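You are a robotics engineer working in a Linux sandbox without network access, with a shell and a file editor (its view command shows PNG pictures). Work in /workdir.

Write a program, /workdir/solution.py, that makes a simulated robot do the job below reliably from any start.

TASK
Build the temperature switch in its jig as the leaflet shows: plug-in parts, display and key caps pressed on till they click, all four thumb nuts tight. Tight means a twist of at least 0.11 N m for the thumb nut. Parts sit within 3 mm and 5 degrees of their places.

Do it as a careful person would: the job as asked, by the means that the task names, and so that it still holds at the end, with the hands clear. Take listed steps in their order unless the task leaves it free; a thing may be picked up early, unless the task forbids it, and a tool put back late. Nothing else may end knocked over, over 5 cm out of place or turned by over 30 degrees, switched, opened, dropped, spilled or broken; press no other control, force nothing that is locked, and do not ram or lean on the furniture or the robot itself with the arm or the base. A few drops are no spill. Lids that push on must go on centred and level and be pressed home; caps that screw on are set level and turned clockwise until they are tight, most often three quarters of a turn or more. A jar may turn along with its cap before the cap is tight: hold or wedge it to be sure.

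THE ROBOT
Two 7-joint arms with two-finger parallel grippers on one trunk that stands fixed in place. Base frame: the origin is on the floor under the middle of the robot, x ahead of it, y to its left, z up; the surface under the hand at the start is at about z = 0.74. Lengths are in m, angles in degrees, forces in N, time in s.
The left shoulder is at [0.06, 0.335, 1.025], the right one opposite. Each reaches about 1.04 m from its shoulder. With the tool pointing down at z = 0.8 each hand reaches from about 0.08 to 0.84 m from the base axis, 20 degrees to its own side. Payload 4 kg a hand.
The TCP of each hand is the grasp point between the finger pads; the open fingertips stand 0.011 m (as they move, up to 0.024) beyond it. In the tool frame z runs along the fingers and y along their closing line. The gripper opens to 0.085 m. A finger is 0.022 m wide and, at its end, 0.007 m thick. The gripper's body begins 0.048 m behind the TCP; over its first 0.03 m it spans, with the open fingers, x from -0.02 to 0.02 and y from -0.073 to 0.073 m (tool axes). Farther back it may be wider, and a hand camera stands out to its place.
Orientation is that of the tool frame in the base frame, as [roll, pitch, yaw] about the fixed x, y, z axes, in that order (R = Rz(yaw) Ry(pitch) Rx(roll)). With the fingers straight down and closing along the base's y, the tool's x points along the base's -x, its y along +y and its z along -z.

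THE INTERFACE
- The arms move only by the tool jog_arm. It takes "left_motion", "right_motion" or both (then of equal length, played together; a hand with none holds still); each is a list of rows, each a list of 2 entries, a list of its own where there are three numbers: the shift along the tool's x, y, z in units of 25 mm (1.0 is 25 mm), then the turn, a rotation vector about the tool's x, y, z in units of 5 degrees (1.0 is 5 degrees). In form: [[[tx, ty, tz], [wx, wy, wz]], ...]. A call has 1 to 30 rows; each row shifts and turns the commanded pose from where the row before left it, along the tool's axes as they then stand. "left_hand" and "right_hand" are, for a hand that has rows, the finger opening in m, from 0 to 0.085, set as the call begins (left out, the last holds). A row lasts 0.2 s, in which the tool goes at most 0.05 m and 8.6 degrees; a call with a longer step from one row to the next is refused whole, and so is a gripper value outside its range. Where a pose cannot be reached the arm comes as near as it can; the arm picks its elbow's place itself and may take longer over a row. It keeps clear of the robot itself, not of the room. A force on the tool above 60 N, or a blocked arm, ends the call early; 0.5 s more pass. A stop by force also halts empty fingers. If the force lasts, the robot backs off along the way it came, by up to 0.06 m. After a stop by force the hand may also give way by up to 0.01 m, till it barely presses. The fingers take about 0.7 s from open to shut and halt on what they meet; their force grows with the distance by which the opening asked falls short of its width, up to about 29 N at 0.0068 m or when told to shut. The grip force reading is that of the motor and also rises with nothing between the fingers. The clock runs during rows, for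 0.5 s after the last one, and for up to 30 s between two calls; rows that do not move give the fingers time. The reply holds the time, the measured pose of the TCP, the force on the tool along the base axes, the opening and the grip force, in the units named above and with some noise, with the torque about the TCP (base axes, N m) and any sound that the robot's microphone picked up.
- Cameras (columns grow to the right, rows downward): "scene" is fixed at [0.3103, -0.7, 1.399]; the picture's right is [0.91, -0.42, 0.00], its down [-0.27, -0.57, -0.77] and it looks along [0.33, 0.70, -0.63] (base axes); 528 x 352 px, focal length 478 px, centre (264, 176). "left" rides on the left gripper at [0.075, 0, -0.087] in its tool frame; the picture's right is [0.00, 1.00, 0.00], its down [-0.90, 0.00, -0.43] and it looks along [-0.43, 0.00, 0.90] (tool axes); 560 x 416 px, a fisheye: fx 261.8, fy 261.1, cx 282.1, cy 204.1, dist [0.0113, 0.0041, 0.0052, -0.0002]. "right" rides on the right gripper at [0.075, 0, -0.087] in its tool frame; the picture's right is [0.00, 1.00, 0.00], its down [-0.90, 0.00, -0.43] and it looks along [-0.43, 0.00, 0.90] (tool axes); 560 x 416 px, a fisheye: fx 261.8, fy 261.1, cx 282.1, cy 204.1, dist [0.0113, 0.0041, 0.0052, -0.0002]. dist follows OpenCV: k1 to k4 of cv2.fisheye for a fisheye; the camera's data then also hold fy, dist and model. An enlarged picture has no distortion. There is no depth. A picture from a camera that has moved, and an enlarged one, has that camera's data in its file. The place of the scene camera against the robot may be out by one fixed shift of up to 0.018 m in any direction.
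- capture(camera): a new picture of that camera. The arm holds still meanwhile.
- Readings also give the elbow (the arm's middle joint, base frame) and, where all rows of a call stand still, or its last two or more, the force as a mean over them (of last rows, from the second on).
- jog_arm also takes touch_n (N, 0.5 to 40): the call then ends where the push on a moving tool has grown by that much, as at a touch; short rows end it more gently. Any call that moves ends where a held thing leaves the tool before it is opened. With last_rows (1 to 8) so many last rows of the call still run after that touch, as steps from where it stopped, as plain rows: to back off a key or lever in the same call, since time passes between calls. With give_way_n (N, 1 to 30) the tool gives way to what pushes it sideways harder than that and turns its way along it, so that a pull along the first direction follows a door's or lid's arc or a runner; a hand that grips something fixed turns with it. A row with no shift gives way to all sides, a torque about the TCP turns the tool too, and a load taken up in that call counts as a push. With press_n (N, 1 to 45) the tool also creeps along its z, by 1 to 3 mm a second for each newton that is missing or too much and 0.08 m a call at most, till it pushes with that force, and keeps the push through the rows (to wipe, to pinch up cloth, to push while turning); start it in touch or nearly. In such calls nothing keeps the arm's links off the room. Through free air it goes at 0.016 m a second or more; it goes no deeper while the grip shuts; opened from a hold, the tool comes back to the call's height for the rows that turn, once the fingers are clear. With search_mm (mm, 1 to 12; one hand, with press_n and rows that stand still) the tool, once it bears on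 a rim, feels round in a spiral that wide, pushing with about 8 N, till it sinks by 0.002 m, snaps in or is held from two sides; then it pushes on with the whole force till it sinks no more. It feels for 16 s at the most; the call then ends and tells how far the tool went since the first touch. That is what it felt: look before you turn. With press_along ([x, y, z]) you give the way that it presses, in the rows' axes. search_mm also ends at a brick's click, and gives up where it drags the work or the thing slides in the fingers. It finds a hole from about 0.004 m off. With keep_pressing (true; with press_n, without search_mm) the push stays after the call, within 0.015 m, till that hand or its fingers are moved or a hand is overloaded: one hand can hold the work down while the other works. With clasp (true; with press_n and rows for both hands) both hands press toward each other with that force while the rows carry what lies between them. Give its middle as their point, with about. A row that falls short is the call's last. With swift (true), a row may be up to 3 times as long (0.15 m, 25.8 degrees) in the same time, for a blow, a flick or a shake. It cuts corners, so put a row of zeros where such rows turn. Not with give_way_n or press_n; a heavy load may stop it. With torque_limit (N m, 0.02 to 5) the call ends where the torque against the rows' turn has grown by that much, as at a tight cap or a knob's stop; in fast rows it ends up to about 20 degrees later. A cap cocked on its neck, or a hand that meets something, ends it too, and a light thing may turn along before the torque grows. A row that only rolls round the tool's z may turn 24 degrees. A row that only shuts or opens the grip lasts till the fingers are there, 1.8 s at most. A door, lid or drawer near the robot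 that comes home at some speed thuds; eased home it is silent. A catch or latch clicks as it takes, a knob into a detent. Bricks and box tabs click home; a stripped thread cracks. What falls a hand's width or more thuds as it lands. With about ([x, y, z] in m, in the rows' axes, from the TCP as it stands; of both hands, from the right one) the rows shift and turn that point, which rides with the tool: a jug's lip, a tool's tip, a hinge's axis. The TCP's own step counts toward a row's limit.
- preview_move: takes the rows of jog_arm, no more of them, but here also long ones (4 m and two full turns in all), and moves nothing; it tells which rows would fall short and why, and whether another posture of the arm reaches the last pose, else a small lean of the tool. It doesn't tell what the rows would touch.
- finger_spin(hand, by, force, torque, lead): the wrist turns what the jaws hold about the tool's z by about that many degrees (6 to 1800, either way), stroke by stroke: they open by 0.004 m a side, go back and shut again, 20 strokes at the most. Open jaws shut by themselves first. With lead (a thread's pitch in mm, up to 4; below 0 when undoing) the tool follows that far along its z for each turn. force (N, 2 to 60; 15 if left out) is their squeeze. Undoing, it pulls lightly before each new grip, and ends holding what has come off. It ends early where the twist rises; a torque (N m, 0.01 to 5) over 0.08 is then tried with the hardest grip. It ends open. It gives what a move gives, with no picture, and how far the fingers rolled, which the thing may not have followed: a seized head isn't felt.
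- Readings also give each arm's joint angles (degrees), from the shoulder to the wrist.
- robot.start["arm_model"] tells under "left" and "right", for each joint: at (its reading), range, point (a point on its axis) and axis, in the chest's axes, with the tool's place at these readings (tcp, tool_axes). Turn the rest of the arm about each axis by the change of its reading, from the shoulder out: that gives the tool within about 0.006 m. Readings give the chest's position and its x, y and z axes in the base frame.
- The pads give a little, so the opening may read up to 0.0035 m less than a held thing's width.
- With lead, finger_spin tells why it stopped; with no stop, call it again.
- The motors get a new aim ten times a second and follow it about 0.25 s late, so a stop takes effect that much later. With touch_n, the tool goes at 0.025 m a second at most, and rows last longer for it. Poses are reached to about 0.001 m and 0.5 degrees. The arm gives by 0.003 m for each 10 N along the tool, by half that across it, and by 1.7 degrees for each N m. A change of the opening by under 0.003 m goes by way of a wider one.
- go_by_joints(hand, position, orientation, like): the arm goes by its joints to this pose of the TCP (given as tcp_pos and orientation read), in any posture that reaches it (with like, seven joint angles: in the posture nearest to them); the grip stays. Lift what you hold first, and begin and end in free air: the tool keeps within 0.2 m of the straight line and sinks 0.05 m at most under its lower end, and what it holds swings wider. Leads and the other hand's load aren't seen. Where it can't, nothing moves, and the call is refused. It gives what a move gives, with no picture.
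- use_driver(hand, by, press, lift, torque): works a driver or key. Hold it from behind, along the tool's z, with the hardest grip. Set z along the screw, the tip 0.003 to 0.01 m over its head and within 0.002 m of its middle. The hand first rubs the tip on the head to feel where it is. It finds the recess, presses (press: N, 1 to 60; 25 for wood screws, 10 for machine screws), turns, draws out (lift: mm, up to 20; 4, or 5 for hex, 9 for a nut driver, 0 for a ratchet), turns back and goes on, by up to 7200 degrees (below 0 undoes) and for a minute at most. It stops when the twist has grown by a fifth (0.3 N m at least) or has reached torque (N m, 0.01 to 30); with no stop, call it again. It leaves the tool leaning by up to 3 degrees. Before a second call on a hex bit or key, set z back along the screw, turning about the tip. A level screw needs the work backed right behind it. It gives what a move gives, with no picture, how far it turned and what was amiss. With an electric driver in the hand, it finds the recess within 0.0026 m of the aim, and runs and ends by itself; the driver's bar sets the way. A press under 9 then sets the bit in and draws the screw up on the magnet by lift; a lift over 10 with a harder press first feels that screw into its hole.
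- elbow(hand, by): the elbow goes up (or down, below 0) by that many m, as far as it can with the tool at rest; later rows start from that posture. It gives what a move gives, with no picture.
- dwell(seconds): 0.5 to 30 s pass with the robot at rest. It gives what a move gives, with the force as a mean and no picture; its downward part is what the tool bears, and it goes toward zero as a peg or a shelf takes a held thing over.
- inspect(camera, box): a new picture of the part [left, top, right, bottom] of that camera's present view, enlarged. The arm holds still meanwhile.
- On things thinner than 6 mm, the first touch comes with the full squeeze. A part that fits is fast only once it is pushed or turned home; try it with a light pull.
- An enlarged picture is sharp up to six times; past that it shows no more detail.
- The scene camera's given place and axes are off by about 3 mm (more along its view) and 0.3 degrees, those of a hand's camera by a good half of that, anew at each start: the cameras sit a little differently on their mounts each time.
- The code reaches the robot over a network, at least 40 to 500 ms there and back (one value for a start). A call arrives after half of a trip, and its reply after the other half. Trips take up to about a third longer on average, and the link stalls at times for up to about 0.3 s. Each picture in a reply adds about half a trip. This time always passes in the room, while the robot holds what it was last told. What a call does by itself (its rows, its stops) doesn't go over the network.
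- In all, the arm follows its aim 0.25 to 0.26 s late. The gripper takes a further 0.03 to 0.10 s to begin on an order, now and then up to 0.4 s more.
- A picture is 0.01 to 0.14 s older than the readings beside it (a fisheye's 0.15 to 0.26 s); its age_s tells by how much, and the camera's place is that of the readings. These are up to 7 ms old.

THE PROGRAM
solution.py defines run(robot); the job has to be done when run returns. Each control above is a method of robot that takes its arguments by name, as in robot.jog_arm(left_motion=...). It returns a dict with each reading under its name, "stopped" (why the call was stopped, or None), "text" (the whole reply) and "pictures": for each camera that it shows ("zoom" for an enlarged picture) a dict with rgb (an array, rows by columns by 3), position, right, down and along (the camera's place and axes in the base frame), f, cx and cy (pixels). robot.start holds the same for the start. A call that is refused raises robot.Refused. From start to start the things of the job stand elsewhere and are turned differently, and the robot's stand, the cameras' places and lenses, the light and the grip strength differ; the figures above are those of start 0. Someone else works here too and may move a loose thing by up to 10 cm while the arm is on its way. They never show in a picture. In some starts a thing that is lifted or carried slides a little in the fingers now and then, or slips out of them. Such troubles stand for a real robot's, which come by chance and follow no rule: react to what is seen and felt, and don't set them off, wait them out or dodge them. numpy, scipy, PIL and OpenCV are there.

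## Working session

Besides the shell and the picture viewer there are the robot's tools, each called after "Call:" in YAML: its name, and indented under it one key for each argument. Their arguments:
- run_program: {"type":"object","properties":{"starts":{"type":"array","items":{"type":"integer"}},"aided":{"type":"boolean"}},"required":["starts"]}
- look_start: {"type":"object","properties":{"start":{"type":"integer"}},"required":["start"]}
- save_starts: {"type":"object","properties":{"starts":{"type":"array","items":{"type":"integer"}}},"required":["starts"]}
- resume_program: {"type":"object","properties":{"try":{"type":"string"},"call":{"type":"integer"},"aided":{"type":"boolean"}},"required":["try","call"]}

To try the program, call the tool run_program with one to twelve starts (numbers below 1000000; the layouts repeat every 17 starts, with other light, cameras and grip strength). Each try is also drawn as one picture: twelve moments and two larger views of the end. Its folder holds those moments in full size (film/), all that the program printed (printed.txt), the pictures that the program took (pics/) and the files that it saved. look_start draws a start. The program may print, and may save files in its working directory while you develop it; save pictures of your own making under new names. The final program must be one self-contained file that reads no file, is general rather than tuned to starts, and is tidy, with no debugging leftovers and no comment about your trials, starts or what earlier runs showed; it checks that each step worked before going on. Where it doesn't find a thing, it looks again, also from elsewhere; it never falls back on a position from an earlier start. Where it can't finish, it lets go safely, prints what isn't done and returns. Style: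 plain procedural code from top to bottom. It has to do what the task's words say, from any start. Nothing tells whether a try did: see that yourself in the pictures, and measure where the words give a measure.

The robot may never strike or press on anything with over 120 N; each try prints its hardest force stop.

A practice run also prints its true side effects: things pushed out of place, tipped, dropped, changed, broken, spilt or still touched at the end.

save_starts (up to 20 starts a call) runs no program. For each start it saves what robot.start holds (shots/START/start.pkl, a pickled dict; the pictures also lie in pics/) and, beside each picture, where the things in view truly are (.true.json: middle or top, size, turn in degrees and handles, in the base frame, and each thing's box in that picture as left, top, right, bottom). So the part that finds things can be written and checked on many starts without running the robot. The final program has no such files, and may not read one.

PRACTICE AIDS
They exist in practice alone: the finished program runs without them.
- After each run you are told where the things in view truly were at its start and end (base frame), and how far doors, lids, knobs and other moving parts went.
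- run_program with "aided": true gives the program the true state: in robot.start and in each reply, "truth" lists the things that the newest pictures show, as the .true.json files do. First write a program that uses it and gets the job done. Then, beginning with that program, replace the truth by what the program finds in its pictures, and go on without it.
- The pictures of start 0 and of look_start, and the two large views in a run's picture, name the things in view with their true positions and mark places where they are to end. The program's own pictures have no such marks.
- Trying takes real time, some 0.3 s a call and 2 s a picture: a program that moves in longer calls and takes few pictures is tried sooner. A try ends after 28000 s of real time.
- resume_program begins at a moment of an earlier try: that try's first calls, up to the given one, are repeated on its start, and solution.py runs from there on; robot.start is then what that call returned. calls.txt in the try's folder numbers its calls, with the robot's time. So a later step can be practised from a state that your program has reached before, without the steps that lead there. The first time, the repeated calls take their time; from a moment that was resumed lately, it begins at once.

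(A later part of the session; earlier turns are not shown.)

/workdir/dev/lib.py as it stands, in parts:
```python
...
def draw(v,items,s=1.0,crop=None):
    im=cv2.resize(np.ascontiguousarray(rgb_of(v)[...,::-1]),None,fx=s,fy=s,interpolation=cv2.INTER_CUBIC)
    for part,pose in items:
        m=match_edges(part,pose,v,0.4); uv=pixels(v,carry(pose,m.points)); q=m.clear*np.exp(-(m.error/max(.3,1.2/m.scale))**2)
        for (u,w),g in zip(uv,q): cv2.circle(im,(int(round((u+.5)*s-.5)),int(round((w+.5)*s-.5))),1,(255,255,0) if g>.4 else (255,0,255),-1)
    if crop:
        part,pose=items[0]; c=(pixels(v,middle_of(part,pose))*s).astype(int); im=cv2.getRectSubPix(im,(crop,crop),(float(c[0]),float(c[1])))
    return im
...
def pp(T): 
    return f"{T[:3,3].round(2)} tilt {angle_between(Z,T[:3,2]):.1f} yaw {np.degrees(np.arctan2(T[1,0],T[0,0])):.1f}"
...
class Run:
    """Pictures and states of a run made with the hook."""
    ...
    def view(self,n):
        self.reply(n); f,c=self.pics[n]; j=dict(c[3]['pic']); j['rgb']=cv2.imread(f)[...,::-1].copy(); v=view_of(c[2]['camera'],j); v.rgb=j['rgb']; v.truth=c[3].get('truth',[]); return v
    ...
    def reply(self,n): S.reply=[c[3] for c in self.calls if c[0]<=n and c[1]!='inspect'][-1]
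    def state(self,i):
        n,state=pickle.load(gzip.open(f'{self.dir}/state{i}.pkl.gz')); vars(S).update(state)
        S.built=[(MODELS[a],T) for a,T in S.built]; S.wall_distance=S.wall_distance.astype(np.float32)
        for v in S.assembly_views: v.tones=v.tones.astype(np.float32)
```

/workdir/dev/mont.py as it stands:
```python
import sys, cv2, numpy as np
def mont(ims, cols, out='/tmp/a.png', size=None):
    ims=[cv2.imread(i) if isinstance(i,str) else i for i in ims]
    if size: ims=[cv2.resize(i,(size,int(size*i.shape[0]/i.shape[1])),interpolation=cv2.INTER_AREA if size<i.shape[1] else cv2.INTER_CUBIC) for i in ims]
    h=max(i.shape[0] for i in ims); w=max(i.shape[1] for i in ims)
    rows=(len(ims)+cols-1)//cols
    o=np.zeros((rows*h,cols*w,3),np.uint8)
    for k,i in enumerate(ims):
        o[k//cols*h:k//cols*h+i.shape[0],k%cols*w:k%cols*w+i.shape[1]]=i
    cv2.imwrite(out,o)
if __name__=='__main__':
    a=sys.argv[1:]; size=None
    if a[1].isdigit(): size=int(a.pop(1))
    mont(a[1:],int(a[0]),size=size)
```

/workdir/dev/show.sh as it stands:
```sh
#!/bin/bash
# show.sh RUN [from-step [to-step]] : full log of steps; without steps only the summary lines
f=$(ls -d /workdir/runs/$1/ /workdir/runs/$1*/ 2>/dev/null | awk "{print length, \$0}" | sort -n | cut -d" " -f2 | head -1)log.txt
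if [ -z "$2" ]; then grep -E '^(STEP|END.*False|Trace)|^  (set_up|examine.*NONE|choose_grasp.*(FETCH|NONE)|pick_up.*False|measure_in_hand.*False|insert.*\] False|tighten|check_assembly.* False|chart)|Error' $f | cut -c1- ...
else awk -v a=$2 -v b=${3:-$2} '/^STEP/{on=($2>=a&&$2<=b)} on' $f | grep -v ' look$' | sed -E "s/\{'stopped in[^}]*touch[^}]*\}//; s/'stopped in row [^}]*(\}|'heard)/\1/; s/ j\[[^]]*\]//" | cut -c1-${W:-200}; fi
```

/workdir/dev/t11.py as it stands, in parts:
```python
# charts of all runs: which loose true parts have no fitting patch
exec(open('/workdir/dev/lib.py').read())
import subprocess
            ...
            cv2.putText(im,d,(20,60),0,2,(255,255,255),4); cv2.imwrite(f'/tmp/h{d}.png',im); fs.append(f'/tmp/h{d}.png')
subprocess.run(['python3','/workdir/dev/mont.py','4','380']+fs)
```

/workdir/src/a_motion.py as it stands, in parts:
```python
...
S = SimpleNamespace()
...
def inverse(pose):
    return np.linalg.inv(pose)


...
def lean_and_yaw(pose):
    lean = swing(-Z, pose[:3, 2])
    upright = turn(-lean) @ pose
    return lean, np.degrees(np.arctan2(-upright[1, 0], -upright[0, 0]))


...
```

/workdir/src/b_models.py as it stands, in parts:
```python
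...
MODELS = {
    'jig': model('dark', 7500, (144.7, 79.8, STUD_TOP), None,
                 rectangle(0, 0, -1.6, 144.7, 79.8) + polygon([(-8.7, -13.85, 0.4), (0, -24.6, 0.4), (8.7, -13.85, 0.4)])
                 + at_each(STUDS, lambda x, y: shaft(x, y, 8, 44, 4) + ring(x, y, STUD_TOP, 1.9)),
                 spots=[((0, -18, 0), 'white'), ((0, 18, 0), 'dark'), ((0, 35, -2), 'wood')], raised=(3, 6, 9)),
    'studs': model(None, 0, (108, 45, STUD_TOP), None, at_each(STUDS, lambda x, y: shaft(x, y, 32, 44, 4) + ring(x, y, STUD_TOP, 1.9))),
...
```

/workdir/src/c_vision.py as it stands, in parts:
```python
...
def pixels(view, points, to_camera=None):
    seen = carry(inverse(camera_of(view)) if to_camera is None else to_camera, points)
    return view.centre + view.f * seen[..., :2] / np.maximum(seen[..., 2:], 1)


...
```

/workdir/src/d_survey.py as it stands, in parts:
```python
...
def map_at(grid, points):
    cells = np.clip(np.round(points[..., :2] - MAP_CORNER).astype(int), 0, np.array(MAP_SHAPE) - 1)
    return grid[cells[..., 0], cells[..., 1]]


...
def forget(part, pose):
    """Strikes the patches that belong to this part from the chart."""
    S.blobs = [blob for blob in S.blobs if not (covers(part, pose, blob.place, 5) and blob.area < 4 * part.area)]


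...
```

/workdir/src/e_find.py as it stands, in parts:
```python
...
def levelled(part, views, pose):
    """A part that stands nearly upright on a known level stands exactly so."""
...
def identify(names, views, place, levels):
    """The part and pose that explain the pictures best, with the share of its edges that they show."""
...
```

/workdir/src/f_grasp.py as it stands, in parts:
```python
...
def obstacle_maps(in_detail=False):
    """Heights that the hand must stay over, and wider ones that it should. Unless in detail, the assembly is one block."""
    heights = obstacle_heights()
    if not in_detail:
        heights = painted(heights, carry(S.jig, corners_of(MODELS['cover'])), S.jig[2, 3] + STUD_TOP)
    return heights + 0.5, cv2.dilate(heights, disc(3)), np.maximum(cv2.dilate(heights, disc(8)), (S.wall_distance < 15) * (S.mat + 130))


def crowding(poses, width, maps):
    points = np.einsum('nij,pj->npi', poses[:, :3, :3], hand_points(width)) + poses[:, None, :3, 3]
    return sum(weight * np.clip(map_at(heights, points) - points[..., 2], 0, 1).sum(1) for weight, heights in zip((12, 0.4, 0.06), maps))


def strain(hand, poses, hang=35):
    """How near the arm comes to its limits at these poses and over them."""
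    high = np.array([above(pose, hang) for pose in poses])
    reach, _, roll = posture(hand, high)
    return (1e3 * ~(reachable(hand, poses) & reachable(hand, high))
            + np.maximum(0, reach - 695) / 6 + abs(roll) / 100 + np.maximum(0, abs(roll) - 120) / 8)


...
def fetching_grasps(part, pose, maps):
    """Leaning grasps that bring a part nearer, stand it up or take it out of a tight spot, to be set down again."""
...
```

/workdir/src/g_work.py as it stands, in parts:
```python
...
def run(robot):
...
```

Call:
run_program:
  starts: [34,37,39,43]

```text
start 34: the program ran to its end; ended at 2237 s after 685 calls; force stops 0; side effects: none; picture: runs/022_start34/film.png
truly, at the start (base frame, m): power board middle [0.58, 0.13, 0.763], turned -90.0 degrees; board pillar middle [0.523, -0.226, 0.762], turned 101.0 degrees; board pillar middle [0.531, -0.199, 0.762], turned -62.0 degrees; board pillar middle [0.537, -0.078, 0.762], turned -109.0 degrees; board pillar middle [0.576, -0.347, 0.762], turned 176.0 degrees; display board middle [0.664, 0.13, 0.765], turned -90.0 degrees; case cover middle [0.839, 0.287, 0.76], turned -89.0 degrees; plug-in relay middle [0.459, 0.11, 0.748], turned -15.0 degrees; blade fuse middle [0.7, 0.311, 0.76], turned -140.0 degrees; buzzer middle [0.656, 0.307, 0.758], turned 50.0 degrees; output connector middle [0.762, 0.012, 0.759], turned -133.0 degrees; display module middle [0.673, -0.056, 0.757], turned -148.0 degrees; key cap middle [0.763, -0.313, 0.757], turned 161.0 degrees; key cap middle [0.514, 0.13, 0.757], turned 160.0 degrees; key cap middle [0.809, -0.359, 0.746], turned -108.0 degrees; key cap middle [0.651, -0.234, 0.757], turned -139.0 degrees
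truly, at the end (base frame, m): power board middle [0.589, -0.029, 0.765], turned -90.0 degrees; board pillar middle [0.61, 0.023, 0.775], turned 92.0 degrees; board pillar middle [0.569, 0.022, 0.775], turned 27.0 degrees; board pillar middle [0.611, -0.081, 0.775], turned -158.0 degrees; board pillar middle [0.57, -0.081, 0.775], turned -140.0 degrees; display board middle [0.59, -0.029, 0.79], turned -90.0 degrees; case cover middle [0.59, -0.029, 0.777], turned -90.0 degrees; plug-in relay middle [0.589, 0.006, 0.772], turned -90.0 degrees; buzzer middle [0.59, -0.04, 0.771], turned -14.0 degrees; output connector middle [0.59, -0.064, 0.772], turned -90.0 degrees; display module middle [0.59, -0.029, 0.793], turned -90.0 degrees; key cap middle [0.602, 0.005, 0.797], turned 179.0 degrees; key cap middle [0.579, 0.005, 0.797], turned -170.0 degrees; key cap middle [0.602, -0.063, 0.797], turned -143.0 degrees; key cap middle [0.579, -0.063, 0.797], turned -142.0 degrees; thumb nut middle [0.61, 0.023, 0.803], turned -83.0 degrees
The temperature switch is built.

start 37: the program ran to its end; ended at 2740 s after 925 calls; force stops 0; side effects: none; picture: runs/022_start37/film.png
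truly, at the start (base frame, m): power board middle [0.58, 0.23, 0.763], turned -90.0 degrees; board pillar middle [0.81, -0.147, 0.749], turned 106.0 degrees; board pillar middle [0.662, -0.036, 0.762], turned 129.0 degrees; board pillar middle [0.778, 0.09, 0.762], turned -118.0 degrees; board pillar middle [0.658, -0.25, 0.762], turned -135.0 degrees; display board middle [0.664, 0.23, 0.765], turned -90.0 degrees; case cover middle [0.755, 0.23, 0.771], turned -90.0 degrees; plug-in relay middle [0.827, 0.321, 0.748], turned 52.0 degrees; blade fuse middle [0.532, 0.08, 0.76], turned 142.0 degrees; buzzer middle [0.488, 0.192, 0.758], turned 140.0 degrees; output connector middle [0.675, 0.359, 0.759], turned 175.0 degrees; display module middle [0.529, -0.094, 0.757], turned 140.0 degrees; key cap middle [0.707, -0.233, 0.757], turned 56.0 degrees; key cap middle [0.761, -0.102, 0.757], turned 0.0 degrees; key cap middle [0.636, -0.016, 0.757], turned 89.0 degrees; key cap middle [0.713, 0.017, 0.757], turned 77.0 degrees
truly, at the end (base frame, m): power board middle [0.59, 0.07, 0.765], turned -89.0 degrees; board pillar middle [0.57, 0.019, 0.775], turned -135.0 degrees; board pillar middle [0.611, 0.019, 0.775], turned -102.0 degrees; board pillar middle [0.569, 0.123, 0.775], turned -165.0 degrees; board pillar middle [0.61, 0.123, 0.775], turned -8.0 degrees; display board middle [0.59, 0.071, 0.79], turned -89.0 degrees; case cover middle [0.59, 0.071, 0.777], turned -90.0 degrees; plug-in relay middle [0.59, 0.105, 0.772], turned -89.0 degrees; blade fuse middle [0.59, 0.081, 0.773], turned 90.0 degrees; buzzer middle [0.59, 0.059, 0.771], turned 104.0 degrees; output connector middle [0.591, 0.035, 0.772], turned -89.0 degrees; display module middle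 [0.59, 0.071, 0.793], turned 91.0 degrees; key cap middle [0.601, 0.105, 0.797], turned 68.0 degrees; key cap middle [0.578, 0.105, 0.797], turned -61.0 degrees; key cap middle [0.602, 0.037, 0.797], turned -60.0 degrees; key cap middle [0.579, 0.037, 0.797], turned 44.0 degrees
The temperature switch is built.

start 39: the program ran to its end; ended at 2330 s after 751 calls; force stops 0; side effects: none; picture: runs/022_start39/film.png
truly, at the start (base frame, m): power board middle [0.58, 0.08, 0.763], turned -90.0 degrees; board pillar middle [0.712, -0.034, 0.762], turned 151.0 degrees; board pillar middle [0.507, -0.267, 0.762], turned 121.0 degrees; board pillar middle [0.559, -0.162, 0.762], turned 163.0 degrees; board pillar middle [0.795, -0.252, 0.762], turned -121.0 degrees; display board middle [0.664, 0.08, 0.765], turned -90.0 degrees; case cover middle [0.823, 0.261, 0.766], turned -82.0 degrees; plug-in relay middle [0.591, 0.273, 0.759], turned -41.0 degrees; blade fuse middle [0.653, -0.093, 0.76], turned 123.0 degrees; buzzer middle [0.76, 0.077, 0.758], turned -133.0 degrees; output connector middle [0.53, 0.063, 0.759], turned 76.0 degrees; display module middle [0.771, -0.106, 0.757], turned -95.0 degrees; key cap middle [0.551, -0.216, 0.757], turned -167.0 degrees; key cap middle [0.495, -0.139, 0.757], turned 42.0 degrees; key cap middle [0.741, -0.421, 0.757], turned 40.0 degrees; key cap middle [0.589, -0.189, 0.757], turned 6.0 degrees
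truly, at the end (base frame, m): power board middle [0.591, -0.08, 0.765], turned -90.0 degrees; board pillar middle [0.57, -0.028, 0.775], turned -146.0 degrees; board pillar middle [0.611, -0.028, 0.775], turned 123.0 degrees; board pillar middle [0.612, -0.131, 0.775], turned 39.0 degrees; display board middle [0.591, -0.08, 0.79], turned -90.0 degrees; case cover middle [0.591, -0.079, 0.777], turned -90.0 degrees; plug-in relay middle [0.591, -0.045, 0.772], turned -89.0 degrees; buzzer middle [0.591, -0.091, 0.771], turned 179.0 degrees; output connector middle [0.591, -0.115, 0.772], turned 90.0 degrees; display module middle [0.591, -0.08, 0.793], turned 90.0 degrees; key cap middle [0.603, -0.046, 0.797], turned 177.0 degrees; key cap middle [0.58, -0.046, 0.797], turned -43.0 degrees; key cap middle [0.603, -0.114, 0.797], turned 11.0 degrees; key cap middle [0.58, -0.114, 0.797], turned -2.0 degrees; thumb nut middle [0.611, -0.027, 0.803], turned 7.0 degrees; thumb nut middle [0.57, -0.027, 0.803], turned 44.0 degrees
The temperature switch is built.

start 43: the program ran to its end; ended at 2527 s after 816 calls; force stops 0; side effects: none; picture: runs/022_start43/film.png
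truly, at the start (base frame, m): power board middle [0.63, 0.08, 0.763], turned -90.0 degrees; board pillar middle [0.742, -0.214, 0.762], turned -152.0 degrees; board pillar middle [0.754, -0.306, 0.762], turned -17.0 degrees; board pillar middle [0.761, -0.42, 0.762], turned -67.0 degrees; board pillar middle [0.723, -0.041, 0.762], turned 4.0 degrees; display board middle [0.714, 0.08, 0.765], turned -90.0 degrees; case cover middle [0.805, 0.08, 0.771], turned -90.0 degrees; plug-in relay middle [0.764, -0.13, 0.759], turned 99.0 degrees; blade fuse middle [0.563, -0.089, 0.76], turned -85.0 degrees; buzzer middle [0.622, 0.164, 0.758], turned -84.0 degrees; output connector middle [0.863, 0.202, 0.748], turned 30.0 degrees; display module middle [0.565, 0.013, 0.757], turned 133.0 degrees; key cap middle [0.624, -0.273, 0.757], turned 71.0 degrees; key cap middle [0.628, -0.358, 0.757], turned 126.0 degrees; key cap middle [0.618, -0.325, 0.757], turned 125.0 degrees; key cap middle [0.71, -0.43, 0.757], turned -143.0 degrees
truly, at the end (base frame, m): power board middle [0.64, -0.079, 0.765], turned -89.0 degrees; board pillar middle [0.619, -0.028, 0.775], turned 155.0 degrees; board pillar middle [0.66, -0.028, 0.775], turned 15.0 degrees; board pillar middle [0.621, -0.132, 0.775], turned -23.0 degrees; board pillar middle [0.662, -0.131, 0.775], turned -66.0 degrees; display board middle [0.641, -0.08, 0.79], turned -89.0 degrees; case cover middle [0.641, -0.08, 0.777], turned -90.0 degrees; plug-in relay middle [0.64, -0.044, 0.772], turned -89.0 degrees; blade fuse middle [0.64, -0.068, 0.773], turned -89.0 degrees; buzzer middle [0.64, -0.09, 0.771], turned -52.0 degrees; output connector middle [0.641, -0.114, 0.772], turned -89.0 degrees; display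 module middle [0.641, -0.08, 0.793], turned 91.0 degrees; key cap middle [0.652, -0.046, 0.797], turned 74.0 degrees; key cap middle [0.629, -0.046, 0.797], turned 75.0 degrees; key cap middle [0.653, -0.114, 0.797], turned 30.0 degrees; key cap middle [0.63, -0.114, 0.797], turned -122.0 degrees
The temperature switch is built.
```

```bash
cd /workdir; for s in 34 37 39 43; do echo "== $s"; W=150 dev/show.sh 022_start$s | grep -v '^  chart' | grep -v 'check_assembly.* True' | grep -v 'tighten.*True'; grep -c '^  chart' runs/022_start$s/log.txt; done
```

```text
== 34
  set_up [8.6s] [590.28 -29.65 756.8 ] tilt 0.0 yaw -90.0 {'left': [-0.81, 0.03, 1.25, 0.06, 0.01, 0.23], 'right': [-2.52, -1.08, -0.21, -0.2, -0.16, 
[0 power c43 t100] [1 connector c70 t149]
  choose_grasp [0.6s] left cost 47.4 FETCH up [0. 0. 1.] gap 21 [758.52  16.31 778.16] lean [-10.8 -11.8] yaw 137.4
[2 buzzer c108 t235] [3 fuse c134 t287] [4 relay c158 t338]
  choose_grasp [1.2s] left cost 53.2 FETCH up [0.34 0.   0.94] gap 28 [453.3  108.74 766.79] lean [ 3.  -9.1] yaw 14.3
[5 pillar c203 t455] [6 pillar c224 t504] [7 pillar c251 t556] [8 pillar c273 t599] [9 display c294 t650] [10 green c317 t696] [11 yellow c340 t745]
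  choose_grasp [1.4s] right cost 52.0 FETCH up [0. 0. 1.] gap 20 [ 811.96 -358.61  767.16] lean [  3.  -15.7] yaw -169.2
[12 blue c378 t833] [13 red c406 t889] [14 display c434 t945] [15 cover c462 t1000]
  choose_grasp [0.2s] left cost 50.7 FETCH up [0. 0. 1.] gap 76 [833.61 286.79 781.47] lean [  0.3 -14. ] yaw -88.8
[16 nut c508 t1103]
[17 nut c544 t1381]
[18 nut c583 t1638]
[19 nut c620 t1890]

2
== 37
  set_up [8.7s] [589.78  69.96 756.7 ] tilt 0.0 yaw -90.0 {'left': [1.02, 1.68, -0.0, 0.01, 0.14, 0.13], 'right': [-1.76, 0.37, -2.15, 0.11, -0.23, 0.
[0 power c44 t97] [1 connector c66 t140]
  choose_grasp [0.6s] left cost 46.0 FETCH up [0. 0. 1.] gap 21 [674.78 358.85 778.95] lean [ 0. -0.] yaw 85.7
[2 buzzer c102 t215] [3 fuse c129 t260] [4 relay c150 t298]
  choose_grasp [1.3s] left cost 202.5 FETCH up [-1.  0.  0.] gap 28 [821.98 319.21 766.84] lean [  3.5 -15.1] yaw -166.9
  choose_grasp [1.1s] left cost 56.4 FETCH up [-0.34  0.    0.94] gap 28 [684.8  116.79 777.2 ] lean [2.7 6. ] yaw 150.1
[5 pillar c215 t470] [6 pillar c240 t517]
  choose_grasp [1.3s] left cost 48.3 FETCH up [0. 0. 1.] gap 19 [771.33  93.72 778.36] lean [-12.5 -20.5] yaw 148.5
[7 pillar c282 t602]
  choose_grasp [1.4s] right cost 45.0 FETCH up [0. 0. 1.] gap 19 [ 657.43 -250.01  778.66] lean [-0.  0.] yaw -157.0
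[8 pillar c324 t692]
  choose_grasp [0.3s] right cost 181.6 FETCH up [-0. -0.  1.] gap 19 [ 805.04 -148.07  769.1 ] lean [  5.3 -21.5] yaw -166.2
  pick_up [0.1s] False share 0.86 
  choose_grasp [0.3s] right cost 207.1 FETCH up [0. 0. 1.] gap 19 [ 805.01 -148.25  769.33] lean [  5.5 -21.8] yaw -166.0
  pick_up [0.1s] False share 0.87 
  choose_grasp [0.3s] right cost 242.9 FETCH up [0. 0. 1.] gap 19 [ 805.14 -148.22  768.97] lean [  5.3 -21.6] yaw -166.3
  pick_up [0.1s] False share 0.82 
  choose_grasp [0.3s] right cost 265.1 FETCH up [-0. -0.  1.] gap 19 [ 798.55 -149.67  769.68] lean [  5.4 -21.7] yaw -166.1
  pick_up [0.1s] False share 0.86 
  choose_grasp [0.3s] right cost 273.5 FETCH up [0. 0. 1.] gap 19 [ 804.94 -148.29  768.81] lean [  5.5 -21.9] yaw -166.0
  pick_up [0.1s] False share 0.85 
  choose_grasp [0.4s] right cost 300.6 FETCH up [-0. -0.  1.] gap 19 [ 798.44 -149.74  769.53] lean [  5.6 -22.1] yaw -165.9
  pick_up [0.1s] False share 0.88 
  choose_grasp [0.4s] right cost 310.7 FETCH up [-0.  0.  1.] gap 19 [ 805.02 -148.29  769.22] lean [  5.5 -21.7] yaw -165.8
  pick_up [0.1s] False share 0.86 
  choose_grasp [0.4s] right cost 340.3 FETCH up [-0. -0.  1.] gap 19 [ 798.51 -149.68  769.38] lean [  5.4 -21.8] yaw -166.1
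  pick_up [0.1s] False share 0.86 
  choose_grasp [0.4s] right cost 331.2 FETCH up [-0. -0.  1.] gap 19 [ 805.09 -148.17  769.11] lean [  5.3 -21.7] yaw -166.1
  pick_up [0.1s] False share 0.87 
  choose_grasp [0.4s] right cost 357.1 FETCH up [-0. -0.  1.] gap 19 [ 804.99 -148.27  769.36] lean [  5.4 -21.7] yaw -166.1
  pick_up [0.1s] False share 0.88 
  choose_grasp [0.4s] right cost 372.1 FETCH up [0. 0. 1.] gap 19 [ 798.63 -149.66  769.34] lean [  5.4 -21.9] yaw -166.3
  pick_up [0.1s] False share 0.84 
  choose_grasp [0.4s] right cost 407.7 FETCH up [0.05 0.17 0.98] gap 19 [ 811.45 -146.5   769.19] lean [  3.1 -12.3] yaw -165.9
[9 display c510 t1131] [10 green c532 t1173]
  choose_grasp [1.1s] left cost 48.4 FETCH up [0. 0. 1.] gap 20 [710.55  18.92 777.25] lean [-4.9 -6.3] yaw 142.0
  pick_up [0.0s] False share 0.88 
  examine [1.0s] green cap -> NONE
[11 yellow c597 t1296] [12 blue c619 t1342]
  choose_grasp [1.2s] right cost 49.9 FETCH up [0. 0. 1.] gap 20 [ 758.32 -103.29  777.25] lean [ 4.4 -6.7] yaw -146.8
[13 red c663 t1432] [14 display c687 t1477] [15 cover c710 t1522] [16 nut c737 t1575]
[17 nut c771 t1841]
[18 nut c808 t2108]
  choose_grasp [0.9s] left cost 53.2 FETCH up [0. 0. 1.] gap 24 [777.34 147.49 778.34] lean [ -2.9 -23.8] yaw 173.1
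[19 nut c864 t2400]

3
== 39
  set_up [8.8s] [590.27 -79.78 756.9 ] tilt 0.0 yaw -89.9 {'left': [1.52, 1.9, 2.1, -0.1, -0.0, 0.06], 'right': [0.84, -0.18, 0.04, -0.17, -0.04, -0.1
[0 power c43 t99] [1 connector c70 t149] [2 buzzer c92 t193]
  choose_grasp [1.3s] left cost 48.7 FETCH up [0. 0. 1.] gap 21 [756.1   81.2  778.25] lean [-11.2 -11.4] yaw 135.5
[3 fuse c134 t279] [4 relay c160 t330] [5 pillar c184 t384] [6 pillar c212 t442]
  choose_grasp [1.4s] right cost 46.0 FETCH up [0. 0. 1.] gap 19 [709.95 -35.34 781.66] lean [ 4.9 -6.4] yaw -142.5
[7 pillar c254 t527] [8 pillar c275 t569]
  choose_grasp [1.2s] right cost 50.5 FETCH up [0. 0. 1.] gap 19 [ 781.22 -253.26  778.56] lean [  3.1 -23.8] yaw -172.5
[9 display c317 t658] [10 green c346 t712] [11 yellow c375 t769] [12 blue c401 t823] [13 red c425 t878] [14 display c453 t930]
  choose_grasp [0.6s] right cost 48.8 FETCH up [0. 0. 1.] gap 53 [ 765.44 -105.11  776.07] lean [ -1.3 -15.9] yaw 175.3
[15 cover c490 t1020]
  choose_grasp [0.2s] left cost 53.9 FETCH up [0. 0. 1.] gap 83 [819.22 260.05 784.49] lean [  2.7 -14.2] yaw 98.2
[16 nut c535 t1121]
[17 nut c573 t1381]
[18 nut c617 t1645]
  choose_grasp [1.2s] right cost 207.9 FETCH up [ 0.91  0.24 -0.34] gap 24 [465.26  -4.85 766.44] lean [-0.5  8.7] yaw 177.0
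  choose_grasp [0.3s] right cost 54.3 FETCH up [0.11 0.32 0.94] gap 24 [ 680.23 -134.2   776.89] lean [-7.9 -0.1] yaw -89.0
[19 nut c686 t1982]

2
== 43
  set_up [9.2s] [640.07 -79.72 756.9 ] tilt 0.0 yaw -90.0 {'left': [-0.54, 0.31, 0.2, -0.26, 0.01, 0.01], 'right': [-0.68, 1.81, 3.15, -0.07, -0.09, 0
[0 power c43 t104] [1 connector c69 t155]
  choose_grasp [0.5s] left cost 57.4 FETCH up [0. 0. 1.] gap 29 [864.19 202.8  767.52] lean [ 11.7 -21. ] yaw -150.8
[2 buzzer c108 t254]
  choose_grasp [1.3s] left cost 45.3 FETCH up [0. 0. 1.] gap 21 [622.12 164.37 776.15] lean [-0. -0.] yaw 115.6
[3 fuse c153 t352]
  examine [8.5s] fuse -> NONE
  examine [8.8s] fuse -> NONE
[4 relay c239 t529]
  choose_grasp [0.5s] right cost 46.3 FETCH up [0. 0. 1.] gap 24 [ 761.08 -129.94  780.41] lean [ 1.3 -7.9] yaw -170.7
[5 pillar c286 t635]
  choose_grasp [1.4s] right cost 46.0 FETCH up [0. 0. 1.] gap 19 [721.09 -42.02 778.69] lean [ 5.  -6.3] yaw -141.5
[6 pillar c330 t735] [7 pillar c358 t791] [8 pillar c385 t846] [9 display c411 t899] [10 green c439 t955] [11 yellow c464 t1012] [12 blue c486 t1062] [13 red c515 t1124] [14 display c539 t1174] [15 cover c563 t1223]
  choose_grasp [0.1s] left cost 52.1 FETCH up [0. 0. 1.] gap 80 [798.53  80.35 789.08] lean [  0. -20.] yaw 90.1
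[16 nut c608 t1324]
[17 nut c649 t1589]
  choose_grasp [1.0s] right cost 51.4 FETCH up [0. 0. 1.] gap 24 [766.19 -43.66 778.24] lean [ 10.2 -12.4] yaw -140.5
[18 nut c709 t1894]
[19 nut c752 t2161]

5
```

```bash
cd /workdir && W=190 dev/show.sh 022_start37 8 | sed -n '1,32p'; echo ...; W=190 dev/show.sh 022_start37 8 | tail -62 | head -30
```

```text
STEP 8 pillar call 324 t 692.6
    #325 t697 l r16  [ 429.4  399.8 1021. ] lean [ 0.2 -0.2] yaw 89.9 F[-0.8, -0.1, 0.5] w85.3  
    #326 t701 r r16 {'right_hand': 85.0} [ 760.5 -225.4  863.2] lean [-0.  0.] yaw -89.9 F[-0.1, -0.7, -0.1] w85.3  
    #328 t704 r r9 {'right_hand': 85.0} [ 721.3 -115.3  862.8] lean [-0.  0.] yaw -89.9 F[-0.5, 0.2, -0.2] w85.3  
  identify [1.7s] ['pillar'] 2v at [ 801.49 -141.45  770.7 ] -> pillar 0.78 [ 800.74 -149.18  753.09] tilt 117.8 yaw -23.6
    #330 t708 r r10 {'right_hand': 85.0} [ 721.3 -255.8  863.2] lean [-0.  0.] yaw -89.9 F[-0.4, 0.3, -0.4] w85.3  
    #332 t711 r r9 {'right_hand': 85.0} [ 730.2 -145.6  863.2] lean [-0.  0.] yaw -89.9 F[0.1, 0.3, 0.1] w85.3  
  identify [3.0s] ['pillar'] 4v at [ 801.49 -141.45  770.7 ] -> pillar 0.74 [ 819.58 -144.51  743.11] tilt 62.1 yaw 112.3
  examine [4.8s] pillar -> pillar [ 819.58 -144.51  743.11] tilt 62.1 yaw 112.3
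  choose_grasp [0.3s] right cost 181.6 FETCH up [-0. -0.  1.] gap 19 [ 805.04 -148.07  769.1 ] lean [  5.3 -21.5] yaw -166.2
    #334 t719 r r19 {'right_hand': 19.0} [ 776.6 -155.9  841.5] lean [  5.4 -21.3] yaw -166.1 F[-0.5, 0.4, 0.4] w18.8  
    #335 t723 r r11 {'touch_n': 5} [ 796.5 -150.5  790.8] lean [  5.4 -21.3] yaw -166.1 F[0.7, 0.5, 0.3] w18.8  
    #337 t725 r r8 {'touch_n': 4} [ 802.8 -148.7  775.3] lean [  5.4 -21.3] yaw -166.1 F[-0.5, -0.4, 2.2] w18.8  stopped in row 7 (right hand): TOUCH
  pick_up [0.1s] False share 0.86 
    #338 t728 r r8  [ 776.4 -155.4  841.5] lean [  5.4 -21.3] yaw -166.1 F[-0.9, -1.1, -0.1] w18.8  
    #339 t733 r r23 {'right_hand': 85.0} [ 759.7 -231.7  862. ] lean [ 0.2 -0.4] yaw -90.3 F[0.2, 0.0, -0.3] w84.7  
    #341 t736 r r9 {'right_hand': 85.0} [ 720.8 -122.1  862.4] lean [-0.1 -0.1] yaw -90.3 F[0.0, -0.1, -0.8] w84.7  
  identify [0.9s] ['pillar'] 2v at [ 810.13 -146.82  748.25] -> pillar 0.79 [ 819.6  -144.56  743.63] tilt 62.2 yaw 105.6
    #343 t740 r r10 {'right_hand': 85.0} [ 729.6 -262.   862.4] lean [-0.2 -0.1] yaw -90.3 F[0.3, -0.2, 0.4] w84.7  
    #345 t743 r r9 {'right_hand': 85.0} [ 728.6 -141.6  861.8] lean [-0.1 -0.1] yaw -89.9 F[-0.1, -0.1, 1.2] w84.7  
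  identify [1.8s] ['pillar'] 4v at [ 810.13 -146.82  748.25] -> pillar 0.71 [ 819.71 -144.57  743.35] tilt 62.5 yaw -70.4
  examine [2.9s] pillar -> pillar [ 819.71 -144.57  743.35] tilt 62.5 yaw -70.4
  choose_grasp [0.3s] right cost 207.1 FETCH up [0. 0. 1.] gap 19 [ 805.01 -148.25  769.33] lean [  5.5 -21.8] yaw -166.0
    #347 t750 r r19 {'right_hand': 19.0} [ 776.  -155.5  841.7] lean [  5.3 -21.7] yaw -165.7 F[0.0, -0.3, 0.6] w18.9  
    #348 t753 r r11 {'touch_n': 5} [ 796.8 -149.9  791.3] lean [  5.3 -21.7] yaw -165.7 F[-0.6, 0.2, -0.8] w18.9  
    #350 t756 r r8 {'touch_n': 4} [ 803.3 -149.   775.3] lean [  5.7 -22. ] yaw -165.9 F[-0.5, 0.5, 1.8] w18.9  stopped in row 7 (right hand): TOUCH
  pick_up [0.1s] False share 0.87 
    #351 t758 r r8  [ 776.3 -155.3  841.6] lean [  5.7 -22. ] yaw -165.8 F[0.6, 0.2, -0.4] w18.9  
    #352 t764 r r22 {'right_hand': 85.0} [ 759.4 -231.8  863.2] lean [0.1 0.1] yaw -90.5 F[-0.3, 0.1, -0.3] w85.1  
    #354 t766 r r9 {'right_hand': 85.0} [ 720.2 -121.6  862.8] lean [0.  0.1] yaw -90.1 F[0.2, 0.5, -0.1] w85.1  
  identify [1.8s] ['pillar'] 2v at [ 810.25 -146.94  748.43] -> pillar 0.78 [ 819.82 -144.89  742.62] tilt 62.3 yaw -73.1
    #356 t771 r r10 {'right_hand': 85.0} [ 730.6 -261.3  863. ] lean [0.  0.1] yaw -90.1 F[0.0, -0.2, -0.7] w85.1  
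...
    #452 t1003 r r11 {'touch_n': 5} [ 796.  -150.5  791.3] lean [  5.3 -21.6] yaw -166.5 F[-0.1, -0.6, -0.3] w19.4  
    #454 t1005 r r8 {'touch_n': 4} [ 803.5 -148.   775.4] lean [  5.3 -21.6] yaw -166.5 F[0.7, -0.4, 1.9] w19.4  stopped in row 7 (right hand): TOUCH
  pick_up [0.1s] False share 0.88 
    #455 t1008 r r8  [ 776.7 -155.1  840.5] lean [  5.3 -21.6] yaw -166.5 F[0.2, 0.3, 1.1] w19.4  
    #456 t1014 r r23 {'right_hand': 85.0} [ 759.2 -232.5  862.1] lean [ 0.1 -0.5] yaw -89.9 F[0.2, -0.2, -0.8] w85.0  
    #458 t1016 r r9 {'right_hand': 85.0} [ 718.8 -122.7  862.5] lean [-0.1 -0.1] yaw -89.9 F[0.6, -0.1, -0.2] w85.0  
  identify [2.0s] ['pillar'] 2v at [ 810.2  -146.98  748.47] -> pillar 0.78 [ 800.52 -148.94  754.12] tilt 117.6 yaw -58.6
    #460 t1021 r r10 {'right_hand': 85.0} [ 730.5 -262.4  861.7] lean [-0.1 -0.1] yaw -89.9 F[-0.6, 1.2, -0.3] w85.0  
    #462 t1024 r r9 {'right_hand': 85.0} [ 729.6 -142.5  862.5] lean [-0.1 -0.1] yaw -89.9 F[-0.2, 0.2, -0.7] w85.0  
  identify [1.8s] ['pillar'] 4v at [ 810.2  -146.98  748.47] -> pillar 0.66 [ 819.69 -144.52  743.36] tilt 62.5 yaw -67.4
  examine [3.9s] pillar -> pillar [ 819.69 -144.52  743.36] tilt 62.5 yaw -67.4
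  choose_grasp [0.4s] right cost 372.1 FETCH up [0. 0. 1.] gap 19 [ 798.63 -149.66  769.34] lean [  5.4 -21.9] yaw -166.3
    #464 t1031 r r18 {'right_hand': 19.0} [ 769.6 -156.9  842.7] lean [  5.5 -21.9] yaw -166.1 F[0.1, -1.0, -0.1] w19.4  
    #465 t1035 r r11 {'touch_n': 5} [ 789.7 -151.8  790.9] lean [  5.4 -21.9] yaw -166.1 F[0.4, -0.6, -0.2] w19.4  
    #467 t1037 r r8 {'touch_n': 4} [ 797.  -150.5  777.3] lean [  5.6 -22. ] yaw -166.1 F[0.5, 0.0, 0.9] w19.4  stopped in row 7 (right hand): TOUCH
  pick_up [0.1s] False share 0.84 
    #468 t1039 r r8  [ 769.2 -156.7  840.6] lean [  5.4 -21.9] yaw -166.1 F[0.3, 0.0, 0.2] w19.4  
    #469 t1045 r r22 {'right_hand': 85.0} [ 759.2 -231.   862.6] lean [-0.1  0.3] yaw -90.5 F[0.1, 0.3, 1.0] w85.4  
    #471 t1048 r r9 {'right_hand': 85.0} [ 719.6 -121.8  862.5] lean [-0.3 -0.1] yaw -90.1 F[0.8, -0.7, 0.1] w85.4  
  identify [2.0s] ['pillar'] 2v at [ 810.21 -146.83  748.44] -> pillar 0.52 [ 800.19 -153.08  749.  ] tilt 90.0 yaw 124.2
    #473 t1053 r r10 {'right_hand': 85.0} [ 729.5 -261.8  862.7] lean [-0.2  0. ] yaw -90.1 F[-0.1, -0.4, 0.2] w85.4  
    #475 t1056 r r9 {'right_hand': 85.0} [ 729.9 -142.1  863.1] lean [-0.1  0.1] yaw -90.0 F[0.2, 0.3, 0.8] w85.4  
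  identify [1.8s] ['pillar'] 4v at [ 810.21 -146.83  748.44] -> pillar 0.65 [ 819.5  -144.48  743.36] tilt 62.7 yaw -67.9
  examine [4.0s] pillar -> pillar [ 819.5  -144.48  743.36] tilt 62.7 yaw -67.9
  choose_grasp [0.4s] right cost 407.7 FETCH up [0.05 0.17 0.98] gap 19 [ 811.45 -146.5   769.19] lean [  3.1 -12.3] yaw -165.9
    #477 t1062 r r18 {'right_hand': 19.0} [ 795.8 -150.5  840.2] lean [  3.4 -12.2] yaw -165.9 F[-0.3, -0.1, 0.3] w19.4  
    #478 t1066 r r10 {'touch_n': 5} [ 805.9 -147.5  792.9] lean [  3.4 -12.2] yaw -165.9 F[0.7, 0.5, -0.1] w19.4  
    #480 t1068 r r8 {'touch_n': 4} [ 810.3 -146.9  772. ] lean [  3.1 -12.5] yaw -165.8 F[-0.5, -0.3, 0.4] w19.4  stopped in row 8 (right hand): TOUCH
    #481 t1070 r r3 {'right_hand': 0.0} [ 810.3 -146.9  772.5] lean [  3.1 -12.5] yaw -165.8 F[-1.1, -1.2, 0.1] w9.5  
    #482 t1072 r r4  [ 810.7 -146.8  778.3] lean [  3.1 -12.5] yaw -165.8 F[0.1, -0.1, -0.6] w9.5  
```

```bash
cd /workdir && W=190 dev/show.sh 022_start43 3 | sed -E 's/^(  chart \S+).*(ora.*ora[^ ]*|ora[^ ]*).*/\1 \2/' | head -60
```

```text
STEP 3 fuse call 153 t 352.4
    #154 t356 r r9 {'right_hand': 85.0} [ 650.1 -146.  1009.9] lean [ 0.2 -0. ] yaw -90.0 F[-0.1, -0.3, 0.6] w85.2  
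    #157 t360 r r11 {'right_hand': 85.0} [ 648.9 -373.  1008.4] lean [ 0.2 -0. ] yaw -90.0 F[0.3, -0.4, -0.4] w85.2  
    #160 t364 r r8  [ 431.6 -400.5 1019.5] lean [ 0.2 -0. ] yaw -90.0 F[-0.5, 0.0, 0.1] w85.2  
    #161 t367 l r13 {'left_hand': 85.0} [ 650.   146.3 1009.1] lean [-0.2  0.1] yaw 90.4 F[0.3, 0.4, -0.1] w85.4  
    #164 t371 l r11 {'left_hand': 85.0} [ 650.6  375.3 1011.4] lean [-0.2  0.1] yaw 90.4 F[-0.2, -0.8, 0.3] w85.4  
  chart [2.7s] blu128(628,-358) blu478(765,-130) blu734(563,13) dar112(633,38) dar11506(814,81) dar116(796,-491) dar127(574,-491) dar12732(631,435) dar136(582,-5) dar139(878,503) dar172(575,
    #167 t378 l r8  [ 429.   398.5 1017.4] lean [-0.2 -0. ] yaw 90.1 F[0.6, 0.3, -0.5] w85.4  
    #168 t381 r r15 {'right_hand': 85.0} [ 712.1 -166.6  862.6] lean [ 0.2 -0. ] yaw -90.0 F[0.6, 0.1, -0.6] w85.2  
    #170 t385 r r10 {'right_hand': 85.0} [611.6 -76.6 862.3] lean [ 0.2 -0. ] yaw -90.0 F[0.6, 0.5, -0.7] w85.2  
    #172 t388 r r10 {'right_hand': 85.0} [ 739.1 -145.4  863.9] lean [ 0.2 -0. ] yaw -90.0 F[-1.2, -0.5, 1.1] w85.2  
    #174 t392 r r9 {'right_hand': 85.0} [640.  -55.4 864.2] lean [ 0.2 -0. ] yaw -90.0 F[-0.1, 0.1, -0.7] w85.2  
  identify [8.4s] ['fuse'] 2v at [669.07 -60.72 769.5 ] -> fuse 0.00 [669.07 -60.72 750.9 ] tilt 0.0 yaw 0.0
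  examine [8.5s] fuse -> NONE
    #176 t403 r r10 {'right_hand': 85.0} [ 597.5 -203.7 1011.1] lean [-0.2  0. ] yaw -90.0 F[-0.3, 0.0, 0.3] w85.2  
    #179 t408 r r11 {'right_hand': 85.0} [ 598.3 -435.  1011.4] lean [-0.2 -0. ] yaw -89.9 F[-0.1, 0.3, -0.4] w85.2  
    #182 t411 r r7  [ 430.5 -399.1 1023.2] lean [-0.2  0. ] yaw -90.0 F[0.5, 0.1, 0.4] w85.2  
    #183 t414 l r11 {'left_hand': 85.0} [ 598.2  207.1 1008.8] lean [-0.1  0.1] yaw 90.0 F[-0.4, -0.5, -0.4] w85.4  
    #186 t418 l r11 {'left_hand': 85.0} [ 599.3  436.3 1012.9] lean [-0.1  0.1] yaw 90.0 F[0.6, 1.0, -0.3] w85.4  
  chart [2.6s] blu120(628,-358) blu481(765,-130) blu564(564,11) dar13004(817,77) dar142(664,-136) dar198(574,24) dar218(573,-8) dar3138(618,-94) dar361(642,-19) dar5000(643,417) dar8096(626,
    #189 t424 l r7  [ 428.9  402.  1018.7] lean [-0.   0.1] yaw 90.0 F[1.0, -0.1, 0.5] w85.4  
    #190 t428 r r15 {'right_hand': 85.0} [ 712.4 -165.1  861.4] lean [-0.2  0. ] yaw -90.0 F[-0.7, 0.6, -0.7] w85.2  
    #192 t431 r r10 {'right_hand': 85.0} [612.5 -74.4 863.1] lean [-0.2  0. ] yaw -90.0 F[0.2, 0.7, 0.0] w85.2  
    #194 t435 r r10 {'right_hand': 85.0} [ 737.9 -145.   863.3] lean [-0.2 -0. ] yaw -89.9 F[0.3, -0.4, -0.2] w85.2  
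    #196 t438 r r9 {'right_hand': 85.0} [638.9 -57.9 861.9] lean [ 0.3 -0.1] yaw -90.1 F[-0.4, -0.2, 0.2] w85.2  
  identify [8.8s] ['fuse'] 2v at [669.07 -60.72 769.5 ] -> fuse 0.00 [669.07 -60.72 750.9 ] tilt 0.0 yaw 0.0
  examine [8.8s] fuse -> NONE
    #198 t451 r r12 {'right_hand': 85.0} [ 689.9  -96.6 1011. ] lean [ 0.3 -0.1] yaw -90.1 F[-0.1, -0.6, -0.1] w85.2  
    #201 t456 r r14 {'right_hand': 85.0} [ 689.1 -324.6 1010. ] lean [0.  0.1] yaw -90.0 F[0.8, -0.2, 0.0] w85.2  
    #204 t460 r r10  [ 432.1 -400.8 1021.4] lean [0.  0.1] yaw -90.1 F[0.1, -0.3, 0.8] w85.2  
    #205 t464 l r17 {'left_hand': 85.0} [ 690.8   96.  1010.3] lean [-0.1  0.1] yaw 90.0 F[-1.0, -0.1, -0.1] w85.4  
    #208 t469 l r14 {'left_hand': 85.0} [ 688.4  326.3 1010.2] lean [-0.1  0.1] yaw 90.0 F[0.3, 0.5, 0.1] w85.4  
  chart [2.8s] blu144(628,-357) blu486(764,-130) blu826(563,14) dar108(633,39) dar11011(812,84) dar144(582,-3) dar186(714,141) dar284(897,386) dar3650(658,-54) dar584(497,369) dar643(578,13)
    #211 t478 l r10  [ 430.9  399.  1019.6] lean [-0.1  0.1] yaw 90.0 F[0.4, 0.5, -0.5] w85.4  
    #212 t482 r r14 {'right_hand': 85.0} [ 633.3 -174.3  862.7] lean [0.  0.1] yaw -90.0 F[0.6, 0.4, 0.4] w85.2  
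    #214 t485 r r9 {'right_hand': 85.0} [532.3 -83.8 862.2] lean [0.  0.1] yaw -90.0 F[-0.9, 0.4, 0.3] w85.2  
  identify [0.9s] ['fuse'] 2v at [562.7  -89.17 759.9 ] -> fuse 0.86 [563.01 -88.95 751.24] tilt 0.6 yaw 95.7
  examine [1.0s] fuse -> fuse [562.93 -88.79 750.9 ] tilt 0.0 yaw 95.5
  choose_grasp [0.0s] right cost 18.7 direct gap 27 [562.93 -88.79 782.32] lean [-0. -0.] yaw -84.5
    #216 t488 r r4 {'right_hand': 27.0} [561.9 -89.5 841. ] lean [-0.   0.1] yaw -84.9 F[-0.4, -0.2, 0.6] w27.1  
    #217 t491 r r9 {'touch_n': 5} [561.8 -89.  806.7] lean [-0.   0.1] yaw -84.4 F[1.1, -0.5, -0.7] w27.1  
    #219 t494 r r8 {'touch_n': 4} [563.6 -87.8 782.5] lean [-0.   0.1] yaw -84.3 F[0.7, 0.1, 0.6] w27.1  
    #220 t496 r r3 {'touch_n': 4} [563.2 -88.8 782.8] lean [-0.   0.1] yaw -84.4 F[0.1, -0.4, 0.8] w27.1  
    #221 t497 r r3 {'right_hand': 0.0} [563.2 -88.8 782.7] lean [-0.   0.1] yaw -84.4 F[-0.1, -0.6, 0.8] w18.7  
    #222 t499 r r4  [563.6 -89.1 789.3] lean [-0.   0.1] yaw -84.4 F[-0.1, -0.8, 0.0] w18.7  
  pick_up [0.1s] True share 0.84 [ 0.02  0.02 31.56] tilt 180.0 yaw 180.0
    #223 t502 r r9  [641.3 -67.4 849.5] lean [-0.1 -0.1] yaw -89.7 F[-0.3, -0.1, 1.3] w18.7  
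    #224 t505 r r9 {'touch_n': 5} [639.7 -68.6 813.8] lean [-0.1 -0.1] yaw -89.7 F[0.2, 1.0, 0.8] w18.7  
  measure_in_hand [0.2s] True [ 0.22  0.01 31.56] tilt 179.9 yaw -180.0 agree 0.68
    #226 t508 r r7 {'touch_n': 4} [639.8 -68.8 801.8] lean [-0.1 -0.1] yaw -89.7 F[0.2, -0.1, -0.9] w18.7  
    #227 t509 r r3 {'touch_n': 4} [640.5 -69.1 801.7] lean [-0.1 -0.1] yaw -90.2 F[-0.4, 0.8, 0.1] w18.7  
    #228 t511 r r3 {'touch_n': 4} [639.9 -68.6 802.8] lean [-0.1 -0.1] yaw -90.2 F[0.4, -0.5, -0.1] w18.7  
    #229 t512 r r3 {'touch_n': 4} [639.8 -68.7 802.8] lean [-0.1 -0.1] yaw -90.2 F[0.0, 0.3, -0.2] w18.7  
    #230 t514 r r3 {'touch_n': 4} [640.6 -68.8 802. ] lean [-0.   0.1] yaw -89.8 F[0.2, 0.1, -0.2] w18.7  
    #231 t515 r r3 {'touch_n': 4} [640.3 -69.8 803.7] lean [-0.   0.1] yaw -89.8 F[-0.6, 0.4, 0.4] w18.7  
    #232 t516 r r3 {'touch_n': 4} [640.5 -69.7 800.9] lean [-0.   0.1] yaw -89.8 F[0.5, -0.9, 0.2] w18.7  
    #233 t519 r r8 {'touch_n': 4} [640.6 -68.6 795.3] lean [-0.   0.1] yaw -89.8 F[0.3, -0.6, 0.5] w18.7 {'heard': 'snap'} stopped in row 7 (right hand): TOUCH
  insert [0.2s] True clicked True err [0.25 0.28 0.24]
    #234 t520 r r2 {'right_hand': 23.7} [640.6 -68.7 795.3] lean [-0.   0.1] yaw -89.8 F[-0.4, -0.2, 0.1] w23.6  
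    #235 t522 r r7  [640.9 -68.3 840.6] lean [0.1 0.1] yaw -89.8 F[-0.8, -0.4, 0.3] w23.6  
```

```bash
cd /workdir && cat > /tmp/t.py <<'E'
exec(open('/workdir/dev/lib.py').read())
R=Run('022_start37'); R.state(8); R.reply(325)
vs=[R.view(n) for n in (327,329,331,333)]
part=MODELS['pillar']
sh,nm,pose=identify(['pillar'],vs,np.array([801.49,-141.45,770.7]),np.array([739.7,745.2,750.7])); pose=levelled(part,vs,pose); print(sh,pp(pose))
pickle.dump(pose,open('/tmp/pose37.pkl','wb'))
fs=[]
for i,v in enumerate(vs[:3]):
    im=draw(v,[(part,pose)])
    e=np.array([(x,y,S.mat) for y in range(-175,-120,2) for x in range(780,830) if map_at(S.on_mat,np.array([x,y])) and not map_at(S.on_mat,np.array([x+1,y]))])
    for u,w in pixels(v,e): cv2.circle(im,(int(u),int(w)),2,(0,0,255),-1)
    cv2.imwrite(f'/tmp/v{i}.png',im); fs.append(f'/tmp/v{i}.png')
print(e[:3])
import subprocess; subprocess.run(['python3','dev/mont.py','3','420']+fs)
forget(part,pose); maps=obstacle_maps()
G=fetching_grasps(part,pose,maps)
G=[g for g in G if g.cost<1e3]; G.sort(key=lambda g:g.cost); print(len(G))
for g in G[:14]:
    T=g.pose@inverse(g.held); l,y=lean_and_yaw(T); print(round(g.cost),g.hand,T[:3,3].round(1),l[:2].round(),round(y),'up',g.rest[2,:3].round(2),'crowd',crowding(T[None],g.gap,maps).round(),'strain',strain(g.hand,T[None]).round())
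E
python3 /tmp/t.py
```

```text
0.7436472548717534 [ 819.57 -144.51  743.11] tilt 62.1 yaw -172.5
[[ 798.  -175.   750.7]
 [ 798.  -173.   750.7]
 [ 798.  -171.   750.7]]
86
197 right [ 805.1 -148.1  769.1] [  5. -21.] -166 up [-0. -0.  1.] crowd [139.] strain [0.]
199 right [ 805.1 -148.1  769.1] [  5. -21.] -166 up [-0.17 -0.01  0.98] crowd [139.] strain [0.]
202 right [ 801.9 -148.8  769.1] [  5. -21.] -166 up [-0. -0.  1.] crowd [148.] strain [0.]
207 right [ 801.9 -148.8  769.1] [  5. -21.] -166 up [-0.17 -0.01  0.98] crowd [148.] strain [0.]
218 right [ 807.  -147.6  769. ] [  4. -17.] -166 up [-0.17 -0.01  0.98] crowd [159.] strain [0.]
219 right [ 807.  -147.6  769. ] [  4. -17.] -166 up [-0. -0.  1.] crowd [159.] strain [0.]
240 right [ 803.9 -148.3  769. ] [  4. -17.] -166 up [-0. -0.  1.] crowd [186.] strain [0.]
245 right [ 803.9 -148.3  769. ] [  4. -17.] -166 up [-0.17 -0.01  0.98] crowd [186.] strain [0.]
255 right [ 803.  -148.6  766.3] [  5. -21.] -166 up [-0. -0.  1.] crowd [200.] strain [0.]
259 right [ 803.  -148.6  766.3] [  5. -21.] -166 up [-0.17 -0.01  0.98] crowd [200.] strain [0.]
267 right [ 808.9 -147.1  768.7] [  3. -12.] -166 up [-0.17 -0.01  0.98] crowd [205.] strain [1.]
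274 right [ 805.9 -147.9  768.7] [  3. -12.] -166 up [-0.17 -0.01  0.98] crowd [216.] strain [1.]
276 right [ 806.2 -147.8  766.3] [  5. -21.] -166 up [-0.17 -0.01  0.98] crowd [213.] strain [0.]
277 right [ 806.2 -147.8  766.3] [  5. -21.] -166 up [-0. -0.  1.] crowd [213.] strain [0.]
```

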